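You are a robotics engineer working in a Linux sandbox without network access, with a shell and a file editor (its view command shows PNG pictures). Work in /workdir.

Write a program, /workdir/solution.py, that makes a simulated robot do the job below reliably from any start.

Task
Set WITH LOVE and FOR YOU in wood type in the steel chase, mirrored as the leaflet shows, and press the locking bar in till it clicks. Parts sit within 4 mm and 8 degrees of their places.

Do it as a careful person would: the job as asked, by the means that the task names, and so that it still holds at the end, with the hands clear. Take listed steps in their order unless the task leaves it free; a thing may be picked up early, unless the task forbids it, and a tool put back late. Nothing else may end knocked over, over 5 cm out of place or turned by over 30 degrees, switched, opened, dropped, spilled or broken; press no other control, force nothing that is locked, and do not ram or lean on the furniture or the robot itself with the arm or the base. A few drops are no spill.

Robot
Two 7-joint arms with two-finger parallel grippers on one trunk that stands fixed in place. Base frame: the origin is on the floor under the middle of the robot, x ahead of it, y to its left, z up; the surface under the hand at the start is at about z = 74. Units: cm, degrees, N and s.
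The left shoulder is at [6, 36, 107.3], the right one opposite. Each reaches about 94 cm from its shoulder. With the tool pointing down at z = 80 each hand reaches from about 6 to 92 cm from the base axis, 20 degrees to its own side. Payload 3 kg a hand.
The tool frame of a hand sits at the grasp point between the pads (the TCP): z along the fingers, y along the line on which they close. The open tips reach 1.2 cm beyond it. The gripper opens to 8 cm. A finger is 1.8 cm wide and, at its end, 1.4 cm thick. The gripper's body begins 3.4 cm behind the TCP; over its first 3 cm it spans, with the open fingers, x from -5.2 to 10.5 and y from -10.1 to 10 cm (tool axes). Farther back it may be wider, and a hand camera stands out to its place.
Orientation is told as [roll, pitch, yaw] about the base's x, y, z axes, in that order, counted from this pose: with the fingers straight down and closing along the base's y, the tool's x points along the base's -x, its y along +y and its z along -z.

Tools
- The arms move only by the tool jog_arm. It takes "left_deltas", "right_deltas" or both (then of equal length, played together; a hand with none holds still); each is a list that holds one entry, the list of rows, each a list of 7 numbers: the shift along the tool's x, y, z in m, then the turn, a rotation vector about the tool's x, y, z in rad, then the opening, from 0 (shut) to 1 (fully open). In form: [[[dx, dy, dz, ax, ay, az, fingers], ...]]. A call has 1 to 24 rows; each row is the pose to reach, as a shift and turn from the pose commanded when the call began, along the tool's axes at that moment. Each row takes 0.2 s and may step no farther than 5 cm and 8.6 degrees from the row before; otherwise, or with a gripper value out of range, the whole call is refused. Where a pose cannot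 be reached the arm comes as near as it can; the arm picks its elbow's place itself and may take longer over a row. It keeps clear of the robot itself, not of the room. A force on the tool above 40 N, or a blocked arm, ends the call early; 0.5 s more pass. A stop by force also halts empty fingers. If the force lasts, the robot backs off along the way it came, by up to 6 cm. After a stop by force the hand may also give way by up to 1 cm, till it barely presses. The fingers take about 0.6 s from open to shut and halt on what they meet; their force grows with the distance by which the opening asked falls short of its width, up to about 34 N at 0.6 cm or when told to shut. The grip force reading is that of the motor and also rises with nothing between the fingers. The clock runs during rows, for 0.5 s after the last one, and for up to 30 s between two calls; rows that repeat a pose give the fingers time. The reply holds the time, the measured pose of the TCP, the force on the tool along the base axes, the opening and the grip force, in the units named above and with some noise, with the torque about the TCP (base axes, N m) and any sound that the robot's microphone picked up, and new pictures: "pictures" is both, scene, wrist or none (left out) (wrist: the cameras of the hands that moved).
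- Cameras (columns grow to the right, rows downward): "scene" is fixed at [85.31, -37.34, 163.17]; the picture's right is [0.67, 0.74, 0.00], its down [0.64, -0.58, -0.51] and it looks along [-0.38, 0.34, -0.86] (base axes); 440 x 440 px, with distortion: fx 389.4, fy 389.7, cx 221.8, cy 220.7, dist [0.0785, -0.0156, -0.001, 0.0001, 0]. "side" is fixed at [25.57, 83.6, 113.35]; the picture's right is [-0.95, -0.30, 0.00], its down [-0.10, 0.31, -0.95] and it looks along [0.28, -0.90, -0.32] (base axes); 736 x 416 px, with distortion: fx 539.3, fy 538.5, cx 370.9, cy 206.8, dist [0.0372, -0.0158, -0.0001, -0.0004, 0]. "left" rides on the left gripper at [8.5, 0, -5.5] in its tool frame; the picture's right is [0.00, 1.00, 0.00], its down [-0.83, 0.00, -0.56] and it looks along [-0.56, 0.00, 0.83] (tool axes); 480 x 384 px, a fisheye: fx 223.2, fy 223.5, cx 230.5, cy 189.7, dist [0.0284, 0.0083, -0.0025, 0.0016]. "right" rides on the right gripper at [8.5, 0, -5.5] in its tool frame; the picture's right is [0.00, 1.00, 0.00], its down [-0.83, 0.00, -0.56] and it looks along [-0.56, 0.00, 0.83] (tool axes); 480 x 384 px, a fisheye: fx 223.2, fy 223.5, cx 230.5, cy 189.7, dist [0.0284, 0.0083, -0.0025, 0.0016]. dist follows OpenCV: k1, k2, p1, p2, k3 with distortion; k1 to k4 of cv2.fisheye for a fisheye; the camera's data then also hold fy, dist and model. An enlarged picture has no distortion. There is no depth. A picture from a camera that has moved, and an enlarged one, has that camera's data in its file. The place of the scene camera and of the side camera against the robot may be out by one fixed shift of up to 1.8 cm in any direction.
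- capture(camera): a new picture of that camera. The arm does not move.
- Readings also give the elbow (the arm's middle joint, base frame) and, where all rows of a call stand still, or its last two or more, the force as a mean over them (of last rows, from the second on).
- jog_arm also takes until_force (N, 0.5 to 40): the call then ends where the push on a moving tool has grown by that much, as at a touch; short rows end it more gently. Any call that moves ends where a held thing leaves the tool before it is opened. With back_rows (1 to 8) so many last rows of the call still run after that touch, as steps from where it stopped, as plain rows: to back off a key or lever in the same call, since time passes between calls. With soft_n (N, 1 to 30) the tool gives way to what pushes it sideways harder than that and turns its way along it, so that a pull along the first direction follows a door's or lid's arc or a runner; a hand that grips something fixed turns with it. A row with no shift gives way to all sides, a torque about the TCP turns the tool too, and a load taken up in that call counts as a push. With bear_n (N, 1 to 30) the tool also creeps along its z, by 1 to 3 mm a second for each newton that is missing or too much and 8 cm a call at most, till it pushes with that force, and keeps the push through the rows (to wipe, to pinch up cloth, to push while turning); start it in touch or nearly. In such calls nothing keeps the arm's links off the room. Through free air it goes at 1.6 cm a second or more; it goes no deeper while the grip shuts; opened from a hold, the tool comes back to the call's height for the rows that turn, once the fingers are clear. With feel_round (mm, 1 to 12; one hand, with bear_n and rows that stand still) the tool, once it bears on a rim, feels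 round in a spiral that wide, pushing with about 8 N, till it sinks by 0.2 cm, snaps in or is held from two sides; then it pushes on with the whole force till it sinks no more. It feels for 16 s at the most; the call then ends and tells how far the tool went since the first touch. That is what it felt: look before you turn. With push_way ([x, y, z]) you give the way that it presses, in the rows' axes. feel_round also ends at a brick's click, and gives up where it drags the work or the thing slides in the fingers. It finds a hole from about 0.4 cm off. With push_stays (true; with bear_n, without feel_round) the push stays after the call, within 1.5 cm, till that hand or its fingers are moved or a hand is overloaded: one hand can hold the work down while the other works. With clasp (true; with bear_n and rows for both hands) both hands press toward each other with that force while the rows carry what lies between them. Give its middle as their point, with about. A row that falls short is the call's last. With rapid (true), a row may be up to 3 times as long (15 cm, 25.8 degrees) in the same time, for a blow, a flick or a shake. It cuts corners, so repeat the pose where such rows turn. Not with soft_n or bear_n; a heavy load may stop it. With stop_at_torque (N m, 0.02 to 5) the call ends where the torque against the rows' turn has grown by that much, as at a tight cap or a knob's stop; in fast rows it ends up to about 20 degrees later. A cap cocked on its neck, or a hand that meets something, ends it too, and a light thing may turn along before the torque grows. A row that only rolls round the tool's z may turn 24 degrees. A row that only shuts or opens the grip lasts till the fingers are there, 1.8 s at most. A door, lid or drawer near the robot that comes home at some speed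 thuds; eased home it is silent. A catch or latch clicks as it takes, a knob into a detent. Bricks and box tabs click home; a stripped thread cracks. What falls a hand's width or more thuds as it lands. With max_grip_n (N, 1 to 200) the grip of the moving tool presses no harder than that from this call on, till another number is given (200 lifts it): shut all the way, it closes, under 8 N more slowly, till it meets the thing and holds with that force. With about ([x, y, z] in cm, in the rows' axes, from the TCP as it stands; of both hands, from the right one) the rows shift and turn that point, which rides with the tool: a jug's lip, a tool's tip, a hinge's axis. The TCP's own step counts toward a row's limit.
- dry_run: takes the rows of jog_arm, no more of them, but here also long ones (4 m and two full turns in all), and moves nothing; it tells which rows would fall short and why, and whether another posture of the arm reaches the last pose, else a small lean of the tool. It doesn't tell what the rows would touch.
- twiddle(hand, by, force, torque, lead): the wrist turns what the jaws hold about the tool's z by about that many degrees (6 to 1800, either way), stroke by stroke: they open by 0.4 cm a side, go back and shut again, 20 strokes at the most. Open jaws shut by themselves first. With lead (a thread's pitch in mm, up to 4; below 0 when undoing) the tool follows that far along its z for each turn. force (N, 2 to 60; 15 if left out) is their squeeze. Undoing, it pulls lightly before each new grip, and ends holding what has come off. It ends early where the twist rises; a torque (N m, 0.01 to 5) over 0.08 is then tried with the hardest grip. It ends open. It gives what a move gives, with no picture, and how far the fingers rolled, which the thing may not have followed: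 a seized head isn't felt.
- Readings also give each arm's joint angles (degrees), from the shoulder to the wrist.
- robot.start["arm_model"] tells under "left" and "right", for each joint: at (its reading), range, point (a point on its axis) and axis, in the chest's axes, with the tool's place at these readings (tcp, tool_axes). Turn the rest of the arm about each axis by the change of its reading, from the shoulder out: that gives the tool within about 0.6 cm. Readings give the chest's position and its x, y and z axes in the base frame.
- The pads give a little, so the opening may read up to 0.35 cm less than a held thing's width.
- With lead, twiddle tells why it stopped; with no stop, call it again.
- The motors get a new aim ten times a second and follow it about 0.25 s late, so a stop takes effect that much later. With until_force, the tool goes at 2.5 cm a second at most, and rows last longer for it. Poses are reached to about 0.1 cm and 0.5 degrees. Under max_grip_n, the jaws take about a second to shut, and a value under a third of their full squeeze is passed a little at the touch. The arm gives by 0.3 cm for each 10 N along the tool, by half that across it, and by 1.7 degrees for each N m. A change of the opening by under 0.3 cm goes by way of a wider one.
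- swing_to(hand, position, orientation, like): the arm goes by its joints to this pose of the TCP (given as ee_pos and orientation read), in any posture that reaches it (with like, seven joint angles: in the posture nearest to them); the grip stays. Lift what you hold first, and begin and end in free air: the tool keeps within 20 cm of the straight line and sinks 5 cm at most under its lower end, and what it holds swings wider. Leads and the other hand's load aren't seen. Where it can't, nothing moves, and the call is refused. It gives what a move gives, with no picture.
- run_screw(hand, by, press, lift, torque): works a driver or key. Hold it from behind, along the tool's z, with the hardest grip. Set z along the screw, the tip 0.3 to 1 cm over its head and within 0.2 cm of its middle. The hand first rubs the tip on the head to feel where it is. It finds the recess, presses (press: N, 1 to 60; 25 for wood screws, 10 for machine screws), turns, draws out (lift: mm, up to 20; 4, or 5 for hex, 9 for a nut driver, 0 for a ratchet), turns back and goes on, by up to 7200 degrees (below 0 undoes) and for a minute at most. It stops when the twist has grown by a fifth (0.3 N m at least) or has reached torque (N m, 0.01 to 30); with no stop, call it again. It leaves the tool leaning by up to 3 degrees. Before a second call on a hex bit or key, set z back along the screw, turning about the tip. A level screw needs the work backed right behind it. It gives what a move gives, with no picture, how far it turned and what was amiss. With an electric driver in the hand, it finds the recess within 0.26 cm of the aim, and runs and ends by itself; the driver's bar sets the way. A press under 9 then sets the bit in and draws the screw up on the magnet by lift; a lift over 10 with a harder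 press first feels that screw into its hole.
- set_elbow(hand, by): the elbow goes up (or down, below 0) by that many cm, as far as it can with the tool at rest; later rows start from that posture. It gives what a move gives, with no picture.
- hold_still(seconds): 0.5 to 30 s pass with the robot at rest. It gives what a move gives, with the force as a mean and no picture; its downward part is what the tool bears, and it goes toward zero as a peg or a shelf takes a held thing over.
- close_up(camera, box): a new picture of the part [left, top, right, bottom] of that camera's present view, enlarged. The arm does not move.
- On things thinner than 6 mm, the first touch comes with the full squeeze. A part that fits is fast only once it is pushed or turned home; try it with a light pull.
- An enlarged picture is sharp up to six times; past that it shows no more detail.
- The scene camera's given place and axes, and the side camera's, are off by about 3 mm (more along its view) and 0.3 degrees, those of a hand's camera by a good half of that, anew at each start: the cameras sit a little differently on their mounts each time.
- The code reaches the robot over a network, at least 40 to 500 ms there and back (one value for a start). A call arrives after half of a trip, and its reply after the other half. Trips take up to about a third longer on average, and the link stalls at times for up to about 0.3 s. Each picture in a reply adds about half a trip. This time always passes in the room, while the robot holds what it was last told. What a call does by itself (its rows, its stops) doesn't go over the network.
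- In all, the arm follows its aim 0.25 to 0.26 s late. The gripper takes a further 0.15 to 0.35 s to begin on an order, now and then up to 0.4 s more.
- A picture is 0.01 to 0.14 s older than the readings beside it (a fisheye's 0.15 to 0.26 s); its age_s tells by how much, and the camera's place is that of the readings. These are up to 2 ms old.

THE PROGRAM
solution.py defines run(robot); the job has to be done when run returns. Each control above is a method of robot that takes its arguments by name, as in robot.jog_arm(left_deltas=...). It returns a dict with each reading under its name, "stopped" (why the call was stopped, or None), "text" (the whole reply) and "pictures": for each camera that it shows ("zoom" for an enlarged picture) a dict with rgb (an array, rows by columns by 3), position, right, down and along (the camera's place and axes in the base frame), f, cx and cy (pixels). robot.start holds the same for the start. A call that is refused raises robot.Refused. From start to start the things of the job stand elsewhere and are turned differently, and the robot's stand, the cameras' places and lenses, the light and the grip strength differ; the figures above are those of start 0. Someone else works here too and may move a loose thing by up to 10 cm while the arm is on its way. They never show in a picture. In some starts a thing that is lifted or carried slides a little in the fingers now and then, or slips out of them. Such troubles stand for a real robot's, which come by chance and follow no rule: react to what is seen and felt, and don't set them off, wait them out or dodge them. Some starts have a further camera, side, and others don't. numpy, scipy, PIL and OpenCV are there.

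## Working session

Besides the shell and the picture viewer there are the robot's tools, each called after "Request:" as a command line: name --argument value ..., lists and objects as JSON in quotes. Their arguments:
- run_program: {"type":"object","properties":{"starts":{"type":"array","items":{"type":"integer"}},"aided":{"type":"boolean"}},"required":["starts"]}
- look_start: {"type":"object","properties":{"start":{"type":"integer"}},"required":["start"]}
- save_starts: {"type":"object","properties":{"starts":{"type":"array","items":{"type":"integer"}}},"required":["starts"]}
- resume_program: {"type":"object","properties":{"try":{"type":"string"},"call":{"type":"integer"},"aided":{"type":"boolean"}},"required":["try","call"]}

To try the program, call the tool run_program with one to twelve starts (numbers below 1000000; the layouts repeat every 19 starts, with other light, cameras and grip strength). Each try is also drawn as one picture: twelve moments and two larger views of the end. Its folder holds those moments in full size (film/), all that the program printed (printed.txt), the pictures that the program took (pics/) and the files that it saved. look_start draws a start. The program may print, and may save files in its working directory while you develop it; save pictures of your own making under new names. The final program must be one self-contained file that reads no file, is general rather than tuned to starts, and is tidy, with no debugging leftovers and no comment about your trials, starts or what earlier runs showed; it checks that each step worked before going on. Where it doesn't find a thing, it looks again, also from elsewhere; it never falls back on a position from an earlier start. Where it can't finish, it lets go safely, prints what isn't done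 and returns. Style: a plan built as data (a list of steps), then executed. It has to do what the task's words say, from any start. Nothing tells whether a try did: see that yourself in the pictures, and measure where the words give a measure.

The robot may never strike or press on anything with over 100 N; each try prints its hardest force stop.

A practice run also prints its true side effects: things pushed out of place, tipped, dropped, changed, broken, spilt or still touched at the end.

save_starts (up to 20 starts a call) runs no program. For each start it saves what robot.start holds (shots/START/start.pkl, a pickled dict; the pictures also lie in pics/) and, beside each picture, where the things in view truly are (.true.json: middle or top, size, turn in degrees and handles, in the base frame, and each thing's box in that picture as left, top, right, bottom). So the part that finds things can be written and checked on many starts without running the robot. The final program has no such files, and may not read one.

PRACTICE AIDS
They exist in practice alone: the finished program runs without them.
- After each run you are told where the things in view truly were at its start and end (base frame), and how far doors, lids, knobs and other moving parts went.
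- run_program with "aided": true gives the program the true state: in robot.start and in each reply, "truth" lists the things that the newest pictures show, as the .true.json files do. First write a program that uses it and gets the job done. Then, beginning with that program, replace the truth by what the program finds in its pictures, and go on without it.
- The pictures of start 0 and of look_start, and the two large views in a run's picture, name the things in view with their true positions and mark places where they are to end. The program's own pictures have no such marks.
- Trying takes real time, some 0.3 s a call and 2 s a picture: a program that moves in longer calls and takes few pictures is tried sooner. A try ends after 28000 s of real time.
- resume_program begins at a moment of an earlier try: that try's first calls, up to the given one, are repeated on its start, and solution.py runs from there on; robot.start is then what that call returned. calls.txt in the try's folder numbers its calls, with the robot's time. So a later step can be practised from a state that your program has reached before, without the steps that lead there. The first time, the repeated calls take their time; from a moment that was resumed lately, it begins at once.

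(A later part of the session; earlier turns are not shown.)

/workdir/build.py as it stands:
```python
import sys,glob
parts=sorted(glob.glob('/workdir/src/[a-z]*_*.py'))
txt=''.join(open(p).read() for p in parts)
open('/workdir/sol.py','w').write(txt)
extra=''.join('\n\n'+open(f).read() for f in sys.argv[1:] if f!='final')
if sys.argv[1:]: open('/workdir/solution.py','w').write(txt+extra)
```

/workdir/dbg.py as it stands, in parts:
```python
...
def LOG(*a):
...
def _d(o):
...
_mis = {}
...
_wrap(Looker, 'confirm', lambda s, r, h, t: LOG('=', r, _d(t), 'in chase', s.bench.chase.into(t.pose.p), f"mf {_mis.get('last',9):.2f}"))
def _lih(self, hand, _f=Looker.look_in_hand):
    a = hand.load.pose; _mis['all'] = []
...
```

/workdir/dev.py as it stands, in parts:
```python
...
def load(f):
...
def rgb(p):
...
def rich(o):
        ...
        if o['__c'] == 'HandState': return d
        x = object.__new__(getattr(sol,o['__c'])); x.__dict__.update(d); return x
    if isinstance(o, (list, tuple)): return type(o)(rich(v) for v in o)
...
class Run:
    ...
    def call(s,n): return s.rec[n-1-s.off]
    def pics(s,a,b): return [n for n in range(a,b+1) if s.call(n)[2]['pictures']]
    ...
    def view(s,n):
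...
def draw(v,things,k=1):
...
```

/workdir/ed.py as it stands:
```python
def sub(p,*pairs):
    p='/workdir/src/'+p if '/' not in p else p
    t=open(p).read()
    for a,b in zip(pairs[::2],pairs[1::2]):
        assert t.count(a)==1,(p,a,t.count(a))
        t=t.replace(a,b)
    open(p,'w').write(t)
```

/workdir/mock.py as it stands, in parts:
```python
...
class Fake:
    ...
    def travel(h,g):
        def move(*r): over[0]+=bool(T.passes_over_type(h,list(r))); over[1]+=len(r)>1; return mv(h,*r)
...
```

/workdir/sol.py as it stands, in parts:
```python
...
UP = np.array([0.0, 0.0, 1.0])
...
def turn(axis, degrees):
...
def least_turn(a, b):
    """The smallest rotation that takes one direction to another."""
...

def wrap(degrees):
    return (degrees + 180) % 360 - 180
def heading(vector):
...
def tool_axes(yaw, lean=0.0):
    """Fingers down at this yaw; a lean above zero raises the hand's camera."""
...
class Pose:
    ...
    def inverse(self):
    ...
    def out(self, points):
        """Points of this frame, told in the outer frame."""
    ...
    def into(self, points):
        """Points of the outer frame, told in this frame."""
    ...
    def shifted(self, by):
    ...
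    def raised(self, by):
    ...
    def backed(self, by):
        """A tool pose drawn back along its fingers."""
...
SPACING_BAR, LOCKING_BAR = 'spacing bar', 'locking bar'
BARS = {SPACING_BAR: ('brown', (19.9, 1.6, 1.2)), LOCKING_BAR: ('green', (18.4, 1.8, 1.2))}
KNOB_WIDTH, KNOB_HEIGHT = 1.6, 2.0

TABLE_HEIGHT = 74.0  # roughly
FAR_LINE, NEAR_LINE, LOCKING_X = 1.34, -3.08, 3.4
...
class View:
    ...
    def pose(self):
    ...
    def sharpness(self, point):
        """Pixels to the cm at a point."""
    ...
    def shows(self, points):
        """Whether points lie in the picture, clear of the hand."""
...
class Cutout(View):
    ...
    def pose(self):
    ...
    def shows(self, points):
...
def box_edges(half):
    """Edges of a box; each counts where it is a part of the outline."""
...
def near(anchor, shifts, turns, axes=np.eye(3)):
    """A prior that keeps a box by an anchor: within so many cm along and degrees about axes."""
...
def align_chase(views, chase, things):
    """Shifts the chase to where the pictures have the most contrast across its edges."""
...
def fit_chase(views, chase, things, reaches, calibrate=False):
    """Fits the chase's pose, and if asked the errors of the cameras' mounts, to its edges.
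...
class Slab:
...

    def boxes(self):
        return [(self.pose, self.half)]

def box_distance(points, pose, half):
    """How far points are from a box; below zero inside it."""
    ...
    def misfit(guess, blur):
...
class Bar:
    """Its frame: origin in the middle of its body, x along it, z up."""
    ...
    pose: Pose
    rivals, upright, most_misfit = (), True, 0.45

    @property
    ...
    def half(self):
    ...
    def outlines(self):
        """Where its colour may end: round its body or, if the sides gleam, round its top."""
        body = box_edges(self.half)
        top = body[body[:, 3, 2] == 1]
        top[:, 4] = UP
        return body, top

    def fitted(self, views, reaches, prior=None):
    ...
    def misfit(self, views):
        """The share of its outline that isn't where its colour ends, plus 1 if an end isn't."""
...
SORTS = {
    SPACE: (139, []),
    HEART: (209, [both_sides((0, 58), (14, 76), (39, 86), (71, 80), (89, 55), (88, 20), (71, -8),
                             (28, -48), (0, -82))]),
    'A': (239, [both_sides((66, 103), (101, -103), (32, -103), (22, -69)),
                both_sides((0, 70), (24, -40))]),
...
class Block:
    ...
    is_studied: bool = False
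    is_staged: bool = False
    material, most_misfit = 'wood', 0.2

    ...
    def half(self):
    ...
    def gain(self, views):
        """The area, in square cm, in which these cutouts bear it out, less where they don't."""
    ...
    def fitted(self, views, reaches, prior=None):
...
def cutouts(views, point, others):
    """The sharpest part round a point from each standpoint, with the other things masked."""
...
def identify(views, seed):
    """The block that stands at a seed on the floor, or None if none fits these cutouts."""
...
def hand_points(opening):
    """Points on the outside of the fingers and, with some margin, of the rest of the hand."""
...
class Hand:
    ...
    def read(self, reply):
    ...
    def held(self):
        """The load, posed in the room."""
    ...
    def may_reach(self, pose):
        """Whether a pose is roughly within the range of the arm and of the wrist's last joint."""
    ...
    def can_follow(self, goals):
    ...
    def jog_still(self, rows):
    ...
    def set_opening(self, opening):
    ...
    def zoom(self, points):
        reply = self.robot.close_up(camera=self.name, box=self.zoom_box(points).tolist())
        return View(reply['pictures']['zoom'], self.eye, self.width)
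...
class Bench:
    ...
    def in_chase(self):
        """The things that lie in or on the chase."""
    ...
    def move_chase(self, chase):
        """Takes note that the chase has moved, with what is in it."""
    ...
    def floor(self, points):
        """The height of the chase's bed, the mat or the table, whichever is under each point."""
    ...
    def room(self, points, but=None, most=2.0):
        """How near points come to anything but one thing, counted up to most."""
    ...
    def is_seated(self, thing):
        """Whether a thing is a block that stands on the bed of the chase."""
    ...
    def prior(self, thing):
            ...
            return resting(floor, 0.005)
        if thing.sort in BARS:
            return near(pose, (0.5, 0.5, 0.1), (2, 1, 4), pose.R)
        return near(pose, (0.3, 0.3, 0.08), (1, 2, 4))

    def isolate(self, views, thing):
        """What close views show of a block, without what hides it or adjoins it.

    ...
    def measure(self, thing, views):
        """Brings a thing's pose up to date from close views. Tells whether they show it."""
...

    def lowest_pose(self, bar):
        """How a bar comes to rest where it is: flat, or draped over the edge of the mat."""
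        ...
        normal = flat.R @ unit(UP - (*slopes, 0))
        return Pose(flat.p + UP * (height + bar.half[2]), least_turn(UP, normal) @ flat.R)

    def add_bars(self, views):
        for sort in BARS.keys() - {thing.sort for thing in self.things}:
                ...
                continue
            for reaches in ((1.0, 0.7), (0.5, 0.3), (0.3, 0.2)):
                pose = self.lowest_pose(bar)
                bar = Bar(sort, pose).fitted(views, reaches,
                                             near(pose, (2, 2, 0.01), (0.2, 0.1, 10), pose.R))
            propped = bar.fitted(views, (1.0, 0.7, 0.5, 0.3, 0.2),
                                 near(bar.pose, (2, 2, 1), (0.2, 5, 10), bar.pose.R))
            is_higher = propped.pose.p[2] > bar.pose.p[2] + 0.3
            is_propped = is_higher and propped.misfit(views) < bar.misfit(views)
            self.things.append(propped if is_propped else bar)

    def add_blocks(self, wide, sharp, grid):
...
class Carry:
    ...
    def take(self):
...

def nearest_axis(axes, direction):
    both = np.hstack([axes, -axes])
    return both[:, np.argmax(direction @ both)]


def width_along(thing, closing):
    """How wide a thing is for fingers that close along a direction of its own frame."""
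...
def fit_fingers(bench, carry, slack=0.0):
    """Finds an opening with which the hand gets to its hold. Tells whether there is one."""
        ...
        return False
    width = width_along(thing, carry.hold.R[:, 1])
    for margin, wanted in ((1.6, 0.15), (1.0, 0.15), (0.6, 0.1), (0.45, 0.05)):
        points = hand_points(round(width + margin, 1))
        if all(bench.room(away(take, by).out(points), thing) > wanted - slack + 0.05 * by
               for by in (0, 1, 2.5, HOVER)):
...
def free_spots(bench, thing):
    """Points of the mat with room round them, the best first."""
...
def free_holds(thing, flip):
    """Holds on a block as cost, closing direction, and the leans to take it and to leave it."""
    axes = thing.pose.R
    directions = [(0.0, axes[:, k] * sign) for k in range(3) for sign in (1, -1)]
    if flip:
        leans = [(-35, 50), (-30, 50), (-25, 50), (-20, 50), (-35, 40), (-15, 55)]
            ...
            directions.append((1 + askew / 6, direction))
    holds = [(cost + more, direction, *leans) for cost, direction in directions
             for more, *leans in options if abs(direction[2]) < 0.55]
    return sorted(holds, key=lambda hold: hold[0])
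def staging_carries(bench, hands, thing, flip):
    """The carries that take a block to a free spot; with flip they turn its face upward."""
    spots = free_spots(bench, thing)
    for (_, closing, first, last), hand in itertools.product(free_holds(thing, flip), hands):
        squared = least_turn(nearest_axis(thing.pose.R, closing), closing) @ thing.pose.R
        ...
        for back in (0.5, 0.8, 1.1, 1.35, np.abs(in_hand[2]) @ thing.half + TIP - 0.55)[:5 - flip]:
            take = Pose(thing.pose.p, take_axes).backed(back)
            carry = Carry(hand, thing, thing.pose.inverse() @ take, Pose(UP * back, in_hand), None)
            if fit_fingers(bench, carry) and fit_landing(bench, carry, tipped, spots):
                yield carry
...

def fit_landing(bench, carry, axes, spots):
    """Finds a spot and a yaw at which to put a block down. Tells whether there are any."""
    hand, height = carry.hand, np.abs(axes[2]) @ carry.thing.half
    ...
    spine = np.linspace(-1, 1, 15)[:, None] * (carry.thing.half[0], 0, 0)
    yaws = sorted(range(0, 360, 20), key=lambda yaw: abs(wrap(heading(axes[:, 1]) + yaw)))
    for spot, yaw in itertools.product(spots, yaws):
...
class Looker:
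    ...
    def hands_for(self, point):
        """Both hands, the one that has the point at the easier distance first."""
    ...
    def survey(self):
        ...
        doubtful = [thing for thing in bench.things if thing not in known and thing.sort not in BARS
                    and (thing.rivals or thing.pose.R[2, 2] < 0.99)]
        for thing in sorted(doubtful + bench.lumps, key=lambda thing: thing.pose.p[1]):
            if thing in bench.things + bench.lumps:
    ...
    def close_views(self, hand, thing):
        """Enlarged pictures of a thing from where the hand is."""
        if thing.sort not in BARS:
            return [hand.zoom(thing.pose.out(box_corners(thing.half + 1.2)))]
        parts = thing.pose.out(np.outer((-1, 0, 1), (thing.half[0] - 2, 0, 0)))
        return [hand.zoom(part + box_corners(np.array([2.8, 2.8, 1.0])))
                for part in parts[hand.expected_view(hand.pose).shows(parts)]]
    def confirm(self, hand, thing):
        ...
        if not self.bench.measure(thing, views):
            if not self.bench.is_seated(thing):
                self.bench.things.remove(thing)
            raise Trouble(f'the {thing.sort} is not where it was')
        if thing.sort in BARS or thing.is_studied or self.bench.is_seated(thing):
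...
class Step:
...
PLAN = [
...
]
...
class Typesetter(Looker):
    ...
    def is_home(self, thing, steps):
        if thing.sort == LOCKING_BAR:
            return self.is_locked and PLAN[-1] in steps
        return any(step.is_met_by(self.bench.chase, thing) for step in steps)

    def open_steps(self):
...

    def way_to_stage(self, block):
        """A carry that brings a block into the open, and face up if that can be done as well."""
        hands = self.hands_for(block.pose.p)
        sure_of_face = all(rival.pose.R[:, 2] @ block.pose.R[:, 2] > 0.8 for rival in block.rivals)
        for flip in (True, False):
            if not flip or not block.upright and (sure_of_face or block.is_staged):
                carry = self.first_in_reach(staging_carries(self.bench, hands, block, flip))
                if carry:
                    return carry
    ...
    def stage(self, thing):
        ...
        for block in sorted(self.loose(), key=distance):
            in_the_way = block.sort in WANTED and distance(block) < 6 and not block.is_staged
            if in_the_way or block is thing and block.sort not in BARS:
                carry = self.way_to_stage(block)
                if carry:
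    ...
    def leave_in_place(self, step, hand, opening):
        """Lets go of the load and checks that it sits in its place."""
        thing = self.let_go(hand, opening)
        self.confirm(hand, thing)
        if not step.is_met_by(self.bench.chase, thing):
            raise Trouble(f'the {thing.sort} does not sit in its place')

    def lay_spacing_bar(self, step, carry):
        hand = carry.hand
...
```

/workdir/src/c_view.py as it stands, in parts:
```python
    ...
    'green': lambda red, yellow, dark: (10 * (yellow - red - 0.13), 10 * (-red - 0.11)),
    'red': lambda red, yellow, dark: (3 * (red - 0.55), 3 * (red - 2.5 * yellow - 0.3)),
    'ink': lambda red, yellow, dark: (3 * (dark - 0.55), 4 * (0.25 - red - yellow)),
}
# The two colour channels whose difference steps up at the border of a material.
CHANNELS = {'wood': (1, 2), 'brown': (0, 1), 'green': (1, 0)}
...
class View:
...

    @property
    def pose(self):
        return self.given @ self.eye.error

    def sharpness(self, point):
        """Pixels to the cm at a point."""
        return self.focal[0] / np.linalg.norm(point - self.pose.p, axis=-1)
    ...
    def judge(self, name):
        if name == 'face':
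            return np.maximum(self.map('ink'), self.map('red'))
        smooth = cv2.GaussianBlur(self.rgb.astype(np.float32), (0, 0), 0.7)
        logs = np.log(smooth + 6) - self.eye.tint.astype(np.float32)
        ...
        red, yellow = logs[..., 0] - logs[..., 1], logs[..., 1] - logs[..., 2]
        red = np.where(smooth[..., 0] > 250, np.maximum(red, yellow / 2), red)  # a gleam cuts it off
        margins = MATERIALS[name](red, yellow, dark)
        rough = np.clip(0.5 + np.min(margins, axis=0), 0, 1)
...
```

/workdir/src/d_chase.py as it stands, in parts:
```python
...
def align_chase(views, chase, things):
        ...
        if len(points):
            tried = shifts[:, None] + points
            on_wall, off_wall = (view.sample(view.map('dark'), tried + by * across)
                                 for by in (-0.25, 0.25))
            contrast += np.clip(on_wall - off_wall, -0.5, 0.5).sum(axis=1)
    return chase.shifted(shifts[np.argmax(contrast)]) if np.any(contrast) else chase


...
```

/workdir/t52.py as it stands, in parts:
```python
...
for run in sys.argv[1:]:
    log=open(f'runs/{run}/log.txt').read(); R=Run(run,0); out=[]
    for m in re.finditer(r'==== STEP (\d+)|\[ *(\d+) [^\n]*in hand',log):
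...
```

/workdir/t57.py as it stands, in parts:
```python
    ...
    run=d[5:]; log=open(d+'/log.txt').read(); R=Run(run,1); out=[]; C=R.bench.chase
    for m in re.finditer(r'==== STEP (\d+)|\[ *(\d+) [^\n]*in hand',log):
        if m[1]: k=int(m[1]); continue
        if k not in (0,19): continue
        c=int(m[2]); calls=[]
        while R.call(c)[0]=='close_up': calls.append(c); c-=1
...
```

```bash
cd /workdir && grep -m1 "in hand" runs/019_start113/log.txt; cat > t58.py <<'E'
"""replay measure_chase on recorded views; also from wrong starting poses"""
from dev import *
from sol import *
import re,os,sol
np.set_printoptions(precision=2, suppress=True, linewidth=220)
for d in sys.argv[1:]:
    run=d.split('/')[-1]; log=open(f'runs/{run}/log.txt').read(); k=None; out=[]; n=0
    for m in re.finditer(r'==== STEP (\d+)|\[ *(\d+) [^\n]*> measure_chase(?:.|\n)*?\[ *(\d+) [^\n]*\] chase \[([^\]]*)\]',log):
        if m[1]: k=int(m[1]); continue
        if k is None or n>2: continue
        n+=1; R=Run(run,k); B=R.bench; views=[R.view(c) for c in R.pics(int(m[2])+1,int(m[3])) if R.call(c)[0]=='close_up']; C0=B.chase; res=[]
        for off in ((0,0,0),(1.2,0.3,0),(-1.2,-0.6,0)):
            B.move_chase(C0.shifted(np.array(off))); B.move_chase(align_chase(views,B.chase,B.things))
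            seen,err=fit_chase(views,B.chase,B.things,(0.5,0.4,0.3,0.2,0.12,0.1,0.1)); res.append(f'{(seen.p-C0.p)[0]:.2f},{(seen.p-C0.p)[1]:.2f}/{err:.3f}'.replace('0.','.'))
        out.append(f'{k}: '+' '.join(res))
    print(run[4:],' | '.join(out),flush=True)
E
OMP_NUM_THREADS=1 python3 t58.py 019_start113 018_start102 018_start104 019_start115
```

```text
[ 180  258.6] in hand: moved [0.02 0.02 0.01] [ 0.   -0.37  0.23] w 1.52 mf 0.11 0.10526315789473684
start113 5: .01,.01/.019 .01,.01/.019 .01,.01/.019 | 5: .01,.00/.021 .01,.00/.022 .01,.00/.021 | 19: 1.32,.02/.033 1.32,.02/.035 -.00,.01/.024
start102 2: .02,-.02/.029 .02,-.02/.029 .02,-.02/.029 | 13: .01,.05/.028 .01,.05/.028 .01,.05/.028 | 19: .01,.04/.028 .01,.04/.030 .01,.04/.028
start104 19: .02,.00/.019 .02,.00/.019 .02,.00/.018
start115 16: .01,-.01/.022 .01,-.02/.022 .01,-.02/.022 | 18: -.06,-.03/.028 -.06,-.03/.026 -.06,-.03/.028
```

```bash
cd /workdir && cat > e.py <<'E'
from ed import sub
sub('c_view.py', """        if name == 'face':
            return np.maximum(self.map('ink'), self.map('red'))
""", """        if name in BLENDS:
            return np.max([self.map(part) for part in BLENDS[name]], axis=0)
""",
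"""# The two colour channels""", """BLENDS = {'face': ('ink', 'red'), 'coloured': ('wood', 'brown', 'green', 'red')}
# The two colour channels""",
"""        red = np.where(smooth[..., 0] > 250, np.maximum(red, yellow / 2), red)  # a gleam cuts it off
""", """        red = np.where(smooth[..., 0] > 250, np.maximum(red, yellow / 2), red)  # cut off in a gleam
""")
sub('d_chase.py', """            contrast += np.clip(on_wall - off_wall, -0.5, 0.5).sum(axis=1)
""", """            is_steel = view.sample(view.map('coloured'), tried - 0.25 * across) < 0.5
            contrast += np.sum(is_steel * np.clip(on_wall - off_wall, -0.5, 0.5), axis=1)
""")
E
python3 e.py; python3 build.py; OMP_NUM_THREADS=1 python3 t58.py 019_start113 018_start102 018_start104 & OMP_NUM_THREADS=1 python3 t58.py 019_start115 019_start112 018_start101 019_start48 019_start116; wait
```

```text
start115 16: .01,-.01/.022 .01,-.02/.022 .01,-.02/.022 | 18: -.06,-.02/.029 -.06,-.03/.026 -.06,-.02/.027
start113 5: .01,.01/.019 .01,.01/.019 .01,.01/.019 | 5: .01,.00/.021 .01,.00/.022 .01,.00/.021 | 19: -.00,.01/.024 3.06,.02/.031 -.00,.01/.024
start112 1: .00,-.02/.017 .00,-.02/.017 .00,-.02/.017 | 4: .01,-.02/.017 .01,-.02/.016 .01,-.02/.017 | 7: .00,-.01/.018 .00,-.01/.018 .00,-.01/.019
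start102 2: .02,-.02/.029 .02,-.02/.029 .02,-.02/.029 | 13: .01,.05/.028 .01,.05/.028 .01,.05/.028 | 19: .01,.05/.027 .01,.05/.027 .01,.04/.028
start104 19: .02,.00/.019 .02,.00/.019 .02,.00/.018
start101 4: .01,.00/.018 .01,.00/.018 .01,.00/.018 | 8: .01,-.01/.017 .01,-.01/.017 .01,-.01/.017 | 16: .02,-.02/.017 .02,-.03/.017 .02,-.02/.017
start48 6: -.00,-.01/.022 -.00,-.01/.022 -.00,-.01/.022 | 6: .02,-.01/.025 .02,-.02/.025 .02,-.01/.025 | 6: -.01,.00/.022 -.01,-.00/.022 -.01,.00/.022
start116 3: -.01,.01/.020 -.01,.01/.020 -.01,.01/.020 | 6: -.00,.00/.018 -.00,.01/.017 -.00,.00/.018
```

```bash
cd /workdir && cat > e.py <<'E'
from ed import sub
sub('d_chase.py', """            tried = shifts[:, None] + points
            on_wall, off_wall = (view.sample(view.map('dark'), tried + by * across)
                                 for by in (-0.25, 0.25))
            is_steel = view.sample(view.map('coloured'), tried - 0.25 * across) < 0.5
            contrast += np.sum(is_steel * np.clip(on_wall - off_wall, -0.5, 0.5), axis=1)
""", """            sides = [shifts[:, None] + points + by * across for by in (-0.25, 0.25)]
            on_wall, off_wall = (view.sample(view.map('dark'), side) for side in sides)
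            is_bare = sum(view.sample(view.map('coloured'), side) for side in sides) < 0.5
            contrast += np.sum(is_bare * np.clip(on_wall - off_wall, -0.5, 0.5), axis=1)
""")
E
python3 e.py; python3 build.py; OMP_NUM_THREADS=1 python3 t58.py 019_start113 018_start102 018_start104 018_start103 & OMP_NUM_THREADS=1 python3 t58.py 019_start115 019_start110 018_start105; wait
```

```text
start115 16: .01,-.01/.022 .01,-.02/.022 .01,-.02/.023 | 18: -.06,-.02/.029 -.06,-.03/.026 -.06,-.02/.027
start113 5: .01,.01/.019 .01,.01/.019 .01,.01/.019 | 5: .01,.00/.021 .01,.00/.022 .01,.00/.021 | 19: -.00,.01/.024 3.07,.02/.032 -.00,.01/.024
start110 6: .01,-.02/.023 .01,-.02/.022 .01,-.02/.023 | 12: -2.17,.43/.018 2.87,.10/.070 -2.17,.43/.018
start102 2: .02,-.02/.029 .02,-.02/.029 .02,-.02/.029 | 13: .01,.05/.028 .01,.05/.028 .01,.05/.028 | 19: .01,.05/.027 .01,.04/.029 .01,.04/.028
start105 6: .01,-.01/.030 .01,-.01/.030 .01,-.01/.030 | 16: .02,.01/.023 .02,.01/.025 .02,.01/.023 | 16: .00,-.01/.017 .00,-.01/.018 .00,-.00/.018
start104 19: .02,.00/.019 .02,.00/.019 .02,.00/.018
start103 3: .00,-.00/.014 .00,-.00/.014 .00,-.00/.014 | 7: .00,.00/.015 .00,.00/.015 .00,.00/.015 | 16: -.00,.00/.020 -.00,-.00/.020 -.00,.00/.020
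```

```bash
cd /workdir && cat > e.py <<'E'
from ed import sub
sub('d_chase.py', """            on_wall, off_wall = (view.sample(view.map('dark'), side) for side in sides)
""", """            on_wall, off_wall = (view.sample(view.map('dark'), side).clip(-1) for side in sides)
""")
E
python3 e.py; python3 build.py; OMP_NUM_THREADS=1 python3 t58.py 019_start113 018_start102 018_start104 018_start103 & OMP_NUM_THREADS=1 python3 t58.py 019_start115 019_start110 018_start105; wait; cat > t59.py <<'E'
"""first-time chase alignment from offsets"""
from dev import *
from sol import *
import re,os,sol
np.set_printoptions(precision=2, suppress=True, linewidth=220)
for d in sys.argv[1:]:
    run=d.split('/')[-1]; log=open(f'runs/{run}/log.txt').read()
    m=re.search(r'\[ *(\d+) [^\n]*> measure_chase(?:.|\n)*?\[ *(\d+) [^\n]*\] chase \[([^\]]*)\]',log)
    R=Run(run,0); B=R.bench; views=[R.view(c) for c in R.pics(int(m[1])+1,int(m[2])) if R.call(c)[0]=='close_up']; C0=B.chase; res=[]
    for v in views: v.eye.error=Pose(np.zeros(3))
    for off in ((0,0,0),(1.2,0.3,0),(-1.2,-0.6,0),(0.6,1.4,0.3),(-0.4,-1.2,-0.3)):
        c=align_chase(views,C0.shifted(np.array(off)),[]); res.append(f'{(c.p-C0.p)[0]:.1f},{(c.p-C0.p)[1]:.1f}')
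    print(run[4:],*res,flush=True)
E
OMP_NUM_THREADS=1 python3 t59.py runs/018_* runs/019_*
```

```text
start115 16: .01,-.01/.022 .01,-.02/.022 .01,-.02/.022 | 18: -.06,-.02/.029 -.06,-.03/.026 -.06,-.02/.029
start113 5: .01,.01/.019 .01,.01/.019 .01,.01/.019 | 5: .01,.00/.021 .01,.00/.022 .01,.00/.021 | 19: -.00,.01/.024 -.01,.01/.023 -.00,.01/.024
start110 6: .01,-.02/.021 .01,-.02/.022 .01,-.02/.021 | 12: -2.17,.43/.018 2.28,.04/.031 -2.17,.42/.019
start105 6: .01,-.01/.030 .01,-.01/.030 .01,-.01/.030 | 16: .02,.01/.023 .02,.01/.025 .02,.01/.023 | 16: .00,-.01/.017 .00,-.01/.018 .00,-.00/.018
start102 2: .02,-.02/.029 .02,-.02/.029 .02,-.02/.029 | 13: .01,.05/.028 .01,.05/.028 .01,.05/.028 | 19: .01,.05/.028 .01,.05/.028 .01,.04/.028
start104 19: .02,.00/.019 .02,.00/.019 .02,.00/.018
start103 3: .00,-.00/.015 .00,-.00/.014 .00,-.00/.014 | 7: .00,.00/.015 .00,.00/.015 .00,.00/.014 | 16: -.00,.00/.020 -.00,-.00/.020 -.00,.00/.020
start100 0.0,-0.0 -0.0,0.1 -0.0,-0.0 0.0,-0.0 0.2,0.2
start101 0.0,-0.0 0.0,0.1 0.0,-0.0 0.0,-0.0 0.2,0.2
start102 0.0,-0.0 0.0,-0.1 0.0,-0.0 0.0,-0.0 0.2,-0.0
start103 0.0,0.0 0.0,0.1 -0.0,0.0 0.0,0.0 0.0,0.2
start104 0.0,0.2 0.0,0.3 -0.0,0.2 0.0,-0.0 0.0,0.2
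start105 0.0,0.2 0.0,0.1 0.0,-0.0 0.0,0.2 0.2,0.2
start106 0.0,0.0 0.0,-0.1 -0.0,0.0 0.0,0.0 0.2,-0.0
start48 0.0,-0.0 0.0,0.1 0.0,-0.0 -0.2,-0.0 0.0,-0.0
start110 0.0,0.0 0.0,-0.1 -0.0,0.0 0.0,-0.2 0.0,-0.0
start111 0.0,-0.0 0.0,-0.1 0.0,-0.0 -0.2,-0.0 0.2,-0.0
start112 -0.2,-0.0 -0.2,-0.1 -0.2,-0.0 0.0,-0.0 0.0,-0.0
start113 0.0,-0.0 0.0,0.1 -0.0,-0.0 0.0,0.2 0.0,-0.0
start114 0.0,-0.0 0.0,0.1 0.0,-0.0 -0.2,-0.2 0.0,-0.0
start115 0.0,0.0 0.0,-0.1 0.0,0.0 -0.2,0.0 0.0,0.0
start116 0.0,0.0 0.0,-0.1 0.0,0.0 0.0,0.0 0.0,-0.0
start48 0.0,-0.0 0.0,0.1 -0.0,-0.0 0.0,-0.0 0.0,-0.0
```

```bash
cd /workdir && cat > e.py <<'E'
from ed import sub
sub('g_type.py', "    is_staged: bool = False\n", "    stagings: int = 0   # how often it has been put down in the open\n")
sub('j_ways.py', """    spots = free_spots(bench, thing)
    for (_, closing""", """    repeats = 0 if flip else thing.stagings  # each of them tries another spot and heading
    spots = np.roll(free_spots(bench, thing), -repeats, axis=0)
    for (_, closing""",
"if fit_fingers(bench, carry) and fit_landing(bench, carry, tipped, spots):", "if fit_fingers(bench, carry) and fit_landing(bench, carry, tipped, spots, 70 * repeats):",
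"def fit_landing(bench, carry, axes, spots):", "def fit_landing(bench, carry, axes, spots, ahead=0):",
"key=lambda yaw: abs(wrap(heading(axes[:, 1]) + yaw)))", "key=lambda yaw: abs(wrap(heading(axes[:, 1]) + yaw - ahead)))")
sub('l_set.py', """        if thing.sort not in BARS:
            for block in self.study(thing):
                block.is_staged = True
""", """        if thing.sort in BARS:
            self.bench.things.remove(thing)
            return self.survey()
        for block in self.study(thing):
            block.stagings = thing.stagings + 1
""",
"(sure_of_face or block.is_staged)", "(sure_of_face or block.stagings)",
"and not block.is_staged", "and not block.stagings",
"""        thing = self.let_go(hand, opening)
        self.confirm(hand, thing)
        if not step.is_met_by(self.bench.chase, thing):
""", """        thing = self.let_go(hand, opening)
        is_seen = self.bench.measure(thing, self.close_views(hand, thing))
        if not is_seen and thing.sort in BARS:
            self.bench.things.remove(thing)
        if not is_seen or not step.is_met_by(self.bench.chase, thing):
""")
sub('k_work.py', """            if not self.bench.is_seated(thing):
                self.bench.things.remove(thing)
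""", """            self.bench.things.remove(thing)
""",
"""                    and (thing.rivals or thing.pose.R[2, 2] < 0.99)]
""", """                    and (thing.rivals or thing.pose.R[2, 2] < 0.99 or thing in bench.in_chase())]
""")
sub('./dbg.py', "def _lih(", """def _lip(self, step, hand, opening, _f=Typesetter.leave_in_place):
    t = hand.load.sort
    try: _f(self, step, hand, opening)
    finally: LOG('left', t, _d(self.bench.things[-1]), self.bench.chase.into(self.bench.things[-1].pose.p), f"mf {_mis.get('last',9):.2f}")
Typesetter.leave_in_place = _lip
def _lih(""")
sub('./dev.py', "        x = object.__new__(getattr(sol,o['__c'])); x.__dict__.update(d); return x", "        x = object.__new__(getattr(sol,o['__c'])); x.__dict__.update(d); return x")
E
python3 e.py; python3 build.py; grep -n "is_staged" src/*.py; awk 'length>100 {print FILENAME": "FNR": "length}' src/[a-z]*_*.py
cat > t60.py <<'E'
"""replay the survey's identification of a thing: t60.py RUN STATE a b x y  (views of calls a..b)"""
from dev import *
from sol import *
np.set_printoptions(precision=2, suppress=True, linewidth=220)
R=Run(sys.argv[1],int(sys.argv[2])); B=R.bench; B.things=[t for t in B.things if t in B.in_chase()]
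views=[R.view(c) for c in R.pics(int(sys.argv[3]),int(sys.argv[4])) if R.call(c)[0]=='close_up']
seed=np.r_[np.array(sys.argv[5:7],float),0]; seed[2]=B.floor(seed)
parts=cutouts(views,seed+UP,B.things); b=identify(parts,seed); print(len(parts), b and (b.sort,b.pose.p,b.pose.R[2,2],b.misfit(parts),b.gain(parts),[r.sort for r in b.rivals]))
cv2.imwrite('w/a.png',np.vstack([np.hstack([draw(p,[b] if b else [],1) for p in parts]),np.hstack([(np.dstack([p.map('wood'),p.usable*.4,p.map('face')])*255).astype(np.uint8) for p in parts])]))
E
python3 t60.py 019_start48 6 427 451 55 5.3
```

```text
3 ('space', array([54.93,  5.73, 76.19]), np.float64(0.9685419048009223), np.float64(0.16867791186079073), np.float32(12.0267315), [])
```

View /workdir/w/a.png

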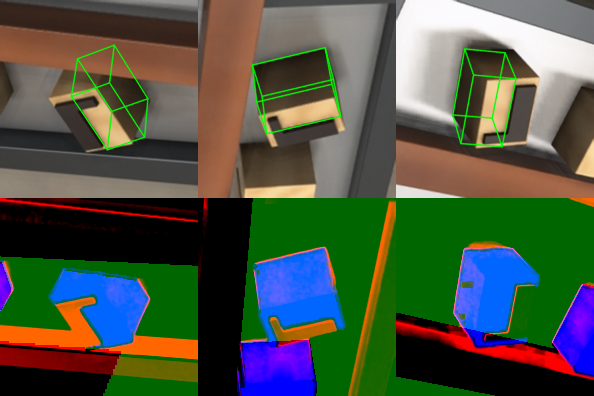

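```bash
cd /workdir && cat > t61.py <<'E'
"""colour of the knob and of blocks in the survey's wide views"""
from dev import *
from sol import *
import re
np.set_printoptions(precision=2, suppress=True, linewidth=220)
for d in sorted(glob.glob('runs/01[89]_*'))[::2]:
    run=d[5:]; log=open(d+'/log.txt').read(); R=Run(run,0); B=R.bench
    a=int(re.search(r'\[ *(\d+) [^\n]*> survey',log)[1]); views=[R.view(c) for c in R.pics(a+1,a+45) if R.call(c)[0]=='capture']
    bar=[t for t in B.things if t.sort==LOCKING_BAR][0]; out=[]
    def col(p):
        r=[]
        for v in views:
            if v.shows(p[None])[0] and v.sharpness(p)>4:
                l=np.log(v.sample(cv2.GaussianBlur(v.rgb.astype(np.float32),(0,0),.7),p[None,None])[0,0]+6)-v.eye.tint; r.append([l[0]-l[1],l[1]-l[2]])
        return np.array(r)
    k=col(bar.pose.out((0,0,2.0))); w=np.vstack([col(t.pose.p).reshape(-1,2) for t in B.things if t.sort in SORTS])
    print(run[4:],'knob red',k[:,0],'yellow',k[:,1],'wood yellow 90%/max',np.percentile(w[:,1],90).round(2),w[:,1].max().round(2))
E
OMP_NUM_THREADS=1 python3 t61.py
```

```text
start100 knob red [0.04 0.17 0.18 0.11 0.12] yellow [0.49 0.64 0.66 0.52 0.52] wood yellow 90%/max 0.3 0.32
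start102 knob red [0.08 0.12 0.1  0.1 ] yellow [0.46 0.55 0.54 0.54] wood yellow 90%/max 0.3 0.36
start104 knob red [0.1  0.08 0.14 0.14] yellow [0.5  0.54 0.58 0.58] wood yellow 90%/max 0.32 0.37
start106 knob red [0.13 0.15 0.11 0.1 ] yellow [0.6  0.6  0.61 0.61] wood yellow 90%/max 0.28 0.35
start110 knob red [0.05 0.13 0.   0.13 0.14] yellow [0.51 0.54 0.19 0.55 0.49] wood yellow 90%/max 0.28 0.35
start112 knob red [0.08 0.15 0.12 0.13] yellow [0.49 0.59 0.58 0.5 ] wood yellow 90%/max 0.28 0.38
start114 knob red [-0.    0.13  0.1   0.12] yellow [0.36 0.58 0.47 0.55] wood yellow 90%/max 0.27 0.34
start116 knob red [0.09 0.09 0.12] yellow [0.56 0.54 0.5 ] wood yellow 90%/max 0.29 0.35
```

```bash
cd /workdir && cat > e.py <<'E'
from ed import sub
sub('l_set.py', """            self.bench.things.remove(thing)
            return self.survey()
        for block in self.study(thing):
            block.stagings = thing.stagings + 1
""", """            self.bench.things.remove(thing)  # the next survey finds it
        else:
            for block in self.study(thing):
                block.stagings = thing.stagings + 1
""",
"""            if in_the_way or block is thing and block.sort not in BARS:
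""", """            if in_the_way or block is thing and not (block.sort in BARS and block.upright):
""",
'''"""A carry that brings a block into the open, and face up if that can be done as well."""''',
'''"""A carry that brings a thing into the open, and face up if that can be done as well."""''',
"""    def way_to_stage(self, block):""", """    def way_to_stage(self, thing):""",
"""        hands = self.hands_for(block.pose.p)
        sure_of_face = all(rival.pose.R[:, 2] @ block.pose.R[:, 2] > 0.8 for rival in block.rivals)
        for flip in (True, False):
            if not flip or not block.upright and (sure_of_face or block.stagings):
                carry = self.first_in_reach(staging_carries(self.bench, hands, block, flip))
""", """        hands = self.hands_for(thing.pose.p)
        sure_of_face = all(rival.pose.R[:, 2] @ thing.pose.R[:, 2] > 0.8 for rival in thing.rivals)
        for flip in (True, False):
            if not flip or not thing.upright and (sure_of_face or thing.stagings):
                carry = self.first_in_reach(staging_carries(self.bench, hands, thing, flip))
""")
sub('c_view.py', """    'red': lambda""", """    'brass': lambda red, yellow, dark: (5 * (yellow - 0.42), 10 * (red + 0.05)),
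    'red': lambda""")
sub('f_bench.py', """    rivals, upright, most_misfit = (), True, 0.45
""", """    rivals, stagings, most_misfit = (), 0, 0.45
""",
"""    def boxes(self):
        knob =""", """    @property
    def upright(self):
        return self.pose.R[2, 2] > 0.8

    def boxes(self):
        knob =""",
"""        body = box_edges(self.half)
        top = body[body[:, 3, 2] == 1]
        top[:, 4] = UP
        return body, top
""", """        body, up = box_edges(self.half), nearest_axis(np.eye(3), self.pose.R[2])
        top = body[body[:, 3] @ up == 1]
        top[:, 4] = up
        return body, top

    def roll_shown(self, views):
        \"\"\"The quarter turn about its length that takes its knob to where these views show it.\"\"\"
        def score(roll):
            knob = level_grid((0, 0), (0.4, 0.4), KNOB_MIDDLE, 0.4) @ turn('x', roll).T
            grid = self.pose.out(knob)
            return seen_share(views, grid, lambda view: view.sample(view.map('brass'), grid)).mean()

        return max((0, 90, -90), key=lambda roll: score(roll) - 0.15 * bool(roll))
""")
sub('b_const.py', "KNOB_WIDTH, KNOB_HEIGHT = 1.6, 2.0\n", "KNOB_WIDTH, KNOB_HEIGHT = 1.6, 2.0\nKNOB_MIDDLE = 2.0  # of its head, over the middle of the bar\n")
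sub('j_ways.py', '''def nearest_axis(axes, direction):
    both = np.hstack([axes, -axes])
    return both[:, np.argmax(direction @ both)]


''', '',
"""    directions = [(0.0, axes[:, k] * sign) for k in range(3) for sign in (1, -1)]
""", """    directions = [(0.0, axes[:, k] * sign) for k in range(3) for sign in (1, -1)]
""",
"""    holds = [(cost + more, direction, *leans) for cost, direction in directions
""", """    if thing.sort == LOCKING_BAR:
        directions = directions[:2]
    holds = [(cost + more, direction, *leans) for cost, direction in directions
""",
'''"""Holds on a block as cost''', '''"""Holds on a thing as cost''',
'''"""The carries that take a block to a free spot; with flip they turn its face upward."""
''', '''"""The carries that take a thing to a free spot; with flip they turn its face upward."""
    grip = UP * KNOB_MIDDLE * (thing.sort == LOCKING_BAR)
''',
"""            take = Pose(thing.pose.p, take_axes).backed(back)
            carry = Carry(hand, thing, thing.pose.inverse() @ take, Pose(UP * back, in_hand), None)
""", """            take = Pose(thing.pose.out(grip), take_axes).backed(back)
            load = Pose(UP * back - in_hand @ grip, in_hand)
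            carry = Carry(hand, thing, thing.pose.inverse() @ take, load, None)
""",
"at which to put a block down", "at which to put a thing down",
"""    width = width_along(thing, carry.hold.R[:, 1])
""", """    width = width_along(thing, carry.hold.R[:, 1])
    if box_distance(take.out(hand_points(round(width + 0.4, 1))), thing.pose, thing.half).min() < 0:
        return False
""")
sub('a_base.py', '''def wrap(degrees):''', '''def nearest_axis(axes, direction):
    both = np.hstack([axes, -axes])
    return both[:, np.argmax(direction @ both)]


def wrap(degrees):''')
sub('i_bench.py', '''    def lowest_pose(self, bar):''', '''    def lowest_pose(self, bar, roll):''',
"""        return Pose(flat.p + UP * (height + bar.half[2]), least_turn(UP, normal) @ flat.R)
""", """        return Pose(flat.p + UP * (height + bar.half[1 if roll else 2]),
                    least_turn(UP, normal) @ flat.R @ turn('x', roll))
""",
"""            for reaches in ((1.0, 0.7), (0.5, 0.3), (0.3, 0.2)):
                pose = self.lowest_pose(bar)
                bar = Bar(sort, pose).fitted(views, reaches,
                                             near(pose, (2, 2, 0.01), (0.2, 0.1, 10), pose.R))
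            propped = bar.fitted(views, (1.0, 0.7, 0.5, 0.3, 0.2),
                                 near(bar.pose, (2, 2, 1), (0.2, 5, 10), bar.pose.R))
            is_higher = propped.pose.p[2] > bar.pose.p[2] + 0.3
            is_propped = is_higher and propped.misfit(views) < bar.misfit(views)
            self.things.append(propped if is_propped else bar)
""", """            bar = self.laid(bar, 0, views)
            roll = bar.roll_shown(views) if sort == LOCKING_BAR else 0
            self.things.append(self.laid(bar, roll, views) if roll else bar)
""",
'''    def add_bars(self, views):''', '''    def laid(self, bar, roll, views):
        """A bar fitted to these views with this roll: on the floor, or propped on something."""
        for reaches in ((1.0, 0.7), (0.5, 0.3), (0.3, 0.2)):
            pose = self.lowest_pose(bar, roll)
            axes = pose.R @ turn('x', -roll)
            bar = Bar(bar.sort, pose).fitted(views, reaches,
                                             near(pose, (2, 2, 0.01), (0.2, 0.1, 10), axes))
        propped = bar.fitted(views, (1.0, 0.7, 0.5, 0.3, 0.2),
                             near(bar.pose, (2, 2, 1), (0.2, 5, 10), axes))
        is_higher = propped.pose.p[2] > bar.pose.p[2] + 0.3
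        return propped if is_higher and propped.misfit(views) < bar.misfit(views) else bar

    def add_bars(self, views):''',
"""            return near(pose, (0.5, 0.5, 0.1), (2, 1, 4), pose.R)
""", """            return near(pose, (0.5, 0.5, 0.1), (2, 1, 4), turn('z', heading(pose.R[:, 0])))
""")
E
python3 e.py; python3 build.py; cat > t62.py <<'E'
"""replay add_bars on a survey: t62.py RUN STATE a b"""
from dev import *
from sol import *
import re
np.set_printoptions(precision=2, suppress=True, linewidth=220)
def go(run,k,a,b,pic=False):
    R=Run(run,k); B=R.bench; old={t.sort:t for t in B.things if t.sort in BARS}
    B.things=[t for t in B.things if t.sort!=LOCKING_BAR and (k or t.sort!=SPACING_BAR)]
    views=[R.view(c) for c in R.pics(a,b) if R.call(c)[0]=='capture']; n=len(B.things); B.add_bars(views)
    print(run[4:],[(t.sort[0],(t.pose.p-old[t.sort].pose.p) if not k else B.chase.into(t.pose.p),t.pose.R[:,2]) for t in B.things[n:]])
    if pic: cv2.imwrite('w/a.png',np.hstack([draw(Cutout(v,B.things[-1].pose.p,11),B.things[n:],1)[::2,::2] for v in views[:4]]))
    return B
if __name__=='__main__':
  if len(sys.argv)>1: go(sys.argv[1],*map(int,sys.argv[2:5]),True)
  else:
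    for d in sorted(glob.glob('runs/01[89]_*')):
        log=open(d+'/log.txt').read(); a=int(re.search(r'\[ *(\d+) [^\n]*> survey',log)[1]); go(d[5:],0,a+1,a+45)
E
OMP_NUM_THREADS=1 python3 t62.py | sed 's/array//g'; python3 t62.py 019_start113 19 1330 1354
```

```text
start100 [('l', ([ 0.  , -0.03, -0.  ]), ([-0.19,  0.  ,  0.98])), ('s', ([-0.02, -0.03,  0.  ]), ([-0., -0.,  1.]))]
start101 [('l', ([-0.02, -0.03,  0.01]), ([-0., -0.,  1.])), ('s', ([-0.01, -0.12,  0.  ]), ([ 0., -0.,  1.]))]
start102 [('l', ([-0.  , -0.12,  0.  ]), ([ 0., -0.,  1.])), ('s', ([-0.  , -0.04,  0.  ]), ([-0.,  0.,  1.]))]
start103 [('l', ([-0.  , -0.06,  0.  ]), ([-0., -0.,  1.])), ('s', ([0.  , 0.02, 0.  ]), ([-0.,  0.,  1.]))]
start104 [('l', ([0., 0., 0.]), ([-0.28, -0.  ,  0.96])), ('s', ([0., 0., 0.]), ([-0.,  0.,  1.]))]
start105 [('l', ([ 0.  , -0.02, -0.  ]), ([-0., -0.,  1.])), ('s', ([-0.01, -0.01,  0.  ]), ([0., 0., 1.]))]
start106 [('l', ([-0.  , -0.04, -0.  ]), ([-0., -0.,  1.])), ('s', ([-0.  , -0.01,  0.  ]), ([-0., -0.,  1.]))]
start48 [('l', ([0., 0., 0.]), ([0., 0., 1.])), ('s', ([0., 0., 0.]), ([0., 0., 1.]))]
start110 [('l', ([-0.02,  0.06,  0.  ]), ([-0.,  0.,  1.])), ('s', ([ 0.01, -0.05, -0.  ]), ([-0., -0.,  1.]))]
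start111 [('l', ([-0.02, -0.03, -0.01]), ([-0., -0.,  1.])), ('s', ([-0.02,  0.17,  0.  ]), ([0., 0., 1.]))]
start112 [('l', ([-0.  ,  0.12,  0.  ]), ([-0.,  0.,  1.])), ('s', ([-0.02, -0.07,  0.  ]), ([-0., -0.,  1.]))]
start113 [('l', ([-0. , -0.1, -0. ]), ([ 0., -0.,  1.])), ('s', ([ 0.02, -0.01, -0.  ]), ([0., 0., 1.]))]
start114 [('l', ([0., 0., 0.]), ([-0.,  0.,  1.])), ('s', ([0., 0., 0.]), ([0., 0., 1.]))]
start115 [('l', ([0., 0., 0.]), ([-0., -0.,  1.])), ('s', ([0., 0., 0.]), ([ 0., -0.,  1.]))]
start116 [('l', ([0., 0., 0.]), ([-0.,  0.,  1.])), ('s', ([0., 0., 0.]), ([-0.,  0.,  1.]))]
start48 [('l', ([ 0.06, -0.08,  0.01]), ([-0., -0.,  1.])), ('s', ([-0.05,  0.01,  0.  ]), ([ 0., -0.,  1.]))]
start113 [('l', array([ 4.41, -0.53,  1.17]), array([ 1., -0.,  0.]))]
```

View /workdir/w/a.png

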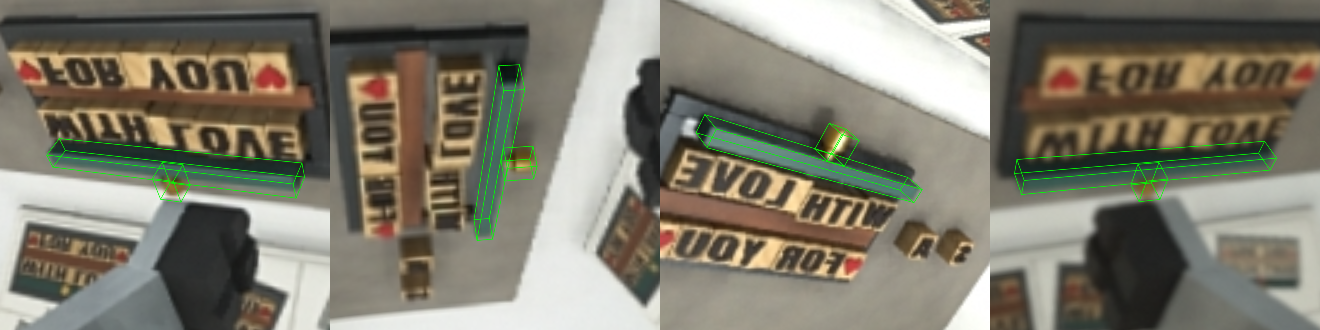

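```bash
cd /workdir && cat > w/tip.py <<'E'
def _work(self):
    self.take_stock(); step = PLAN[-1]; b = self.bench
    for lean in (55, -50, 55):
        try:
            carry = self.fetch(step); h = carry.hand; LOG('HELD', _d(h.held()))
            self.look_in_hand(h)
            thing = h.held(); c = Carry(h, thing, h.load.pose.inverse(), h.load.pose, None, h.width)
            axes = tool_axes(0, lean) @ h.load.pose.R
            for spot in free_spots(b, thing):
                for yaw in range(0, 360, 30):
                    c.target = Pose(spot + UP * 3.5, turn('z', yaw) @ axes)
                    spine = c.target.out(np.linspace(-1, 1, 15)[:, None] * (9.2, 0, 0)) - UP * 1.5
                    ok = h.may_reach(c.leave) and self.room(h, c.leave) > 1.5 and b.room(spine) > 1.9 and h.can_follow([c.leave])
                    if ok: break
                if ok: break
            if not ok: LOG('no place to tip'); self.put_aside(h); self.survey(); continue
            self.travel(h, c.leave); h.load = None; h.set_opening(5); h.jog_still(3); h.move(h.aim.raised(6)); LOG('TIPPED')
            self.survey()
        except self.troubles as e:
            LOG('!!', e); self.clear_hands(); self.survey()
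    carry = self.fetch(step); LOG('HELD', _d(carry.hand.held()))
Typesetter.work = _work
E
echo "STOP_STEP=99" > w/opt.py; python3 build.py dbg.py w/opt.py && OMP_NUM_THREADS=1 timeout 500 python3 mock.py 012_start6 012_start9:0.03 2>&1 | tail -2; python3 build.py dbg.py w/tip.py
```

```text
Trouble: the U slipped out of the fingers.
012_start9 [] sim 1072 cpu 10 over type, detours [0, 7]
```

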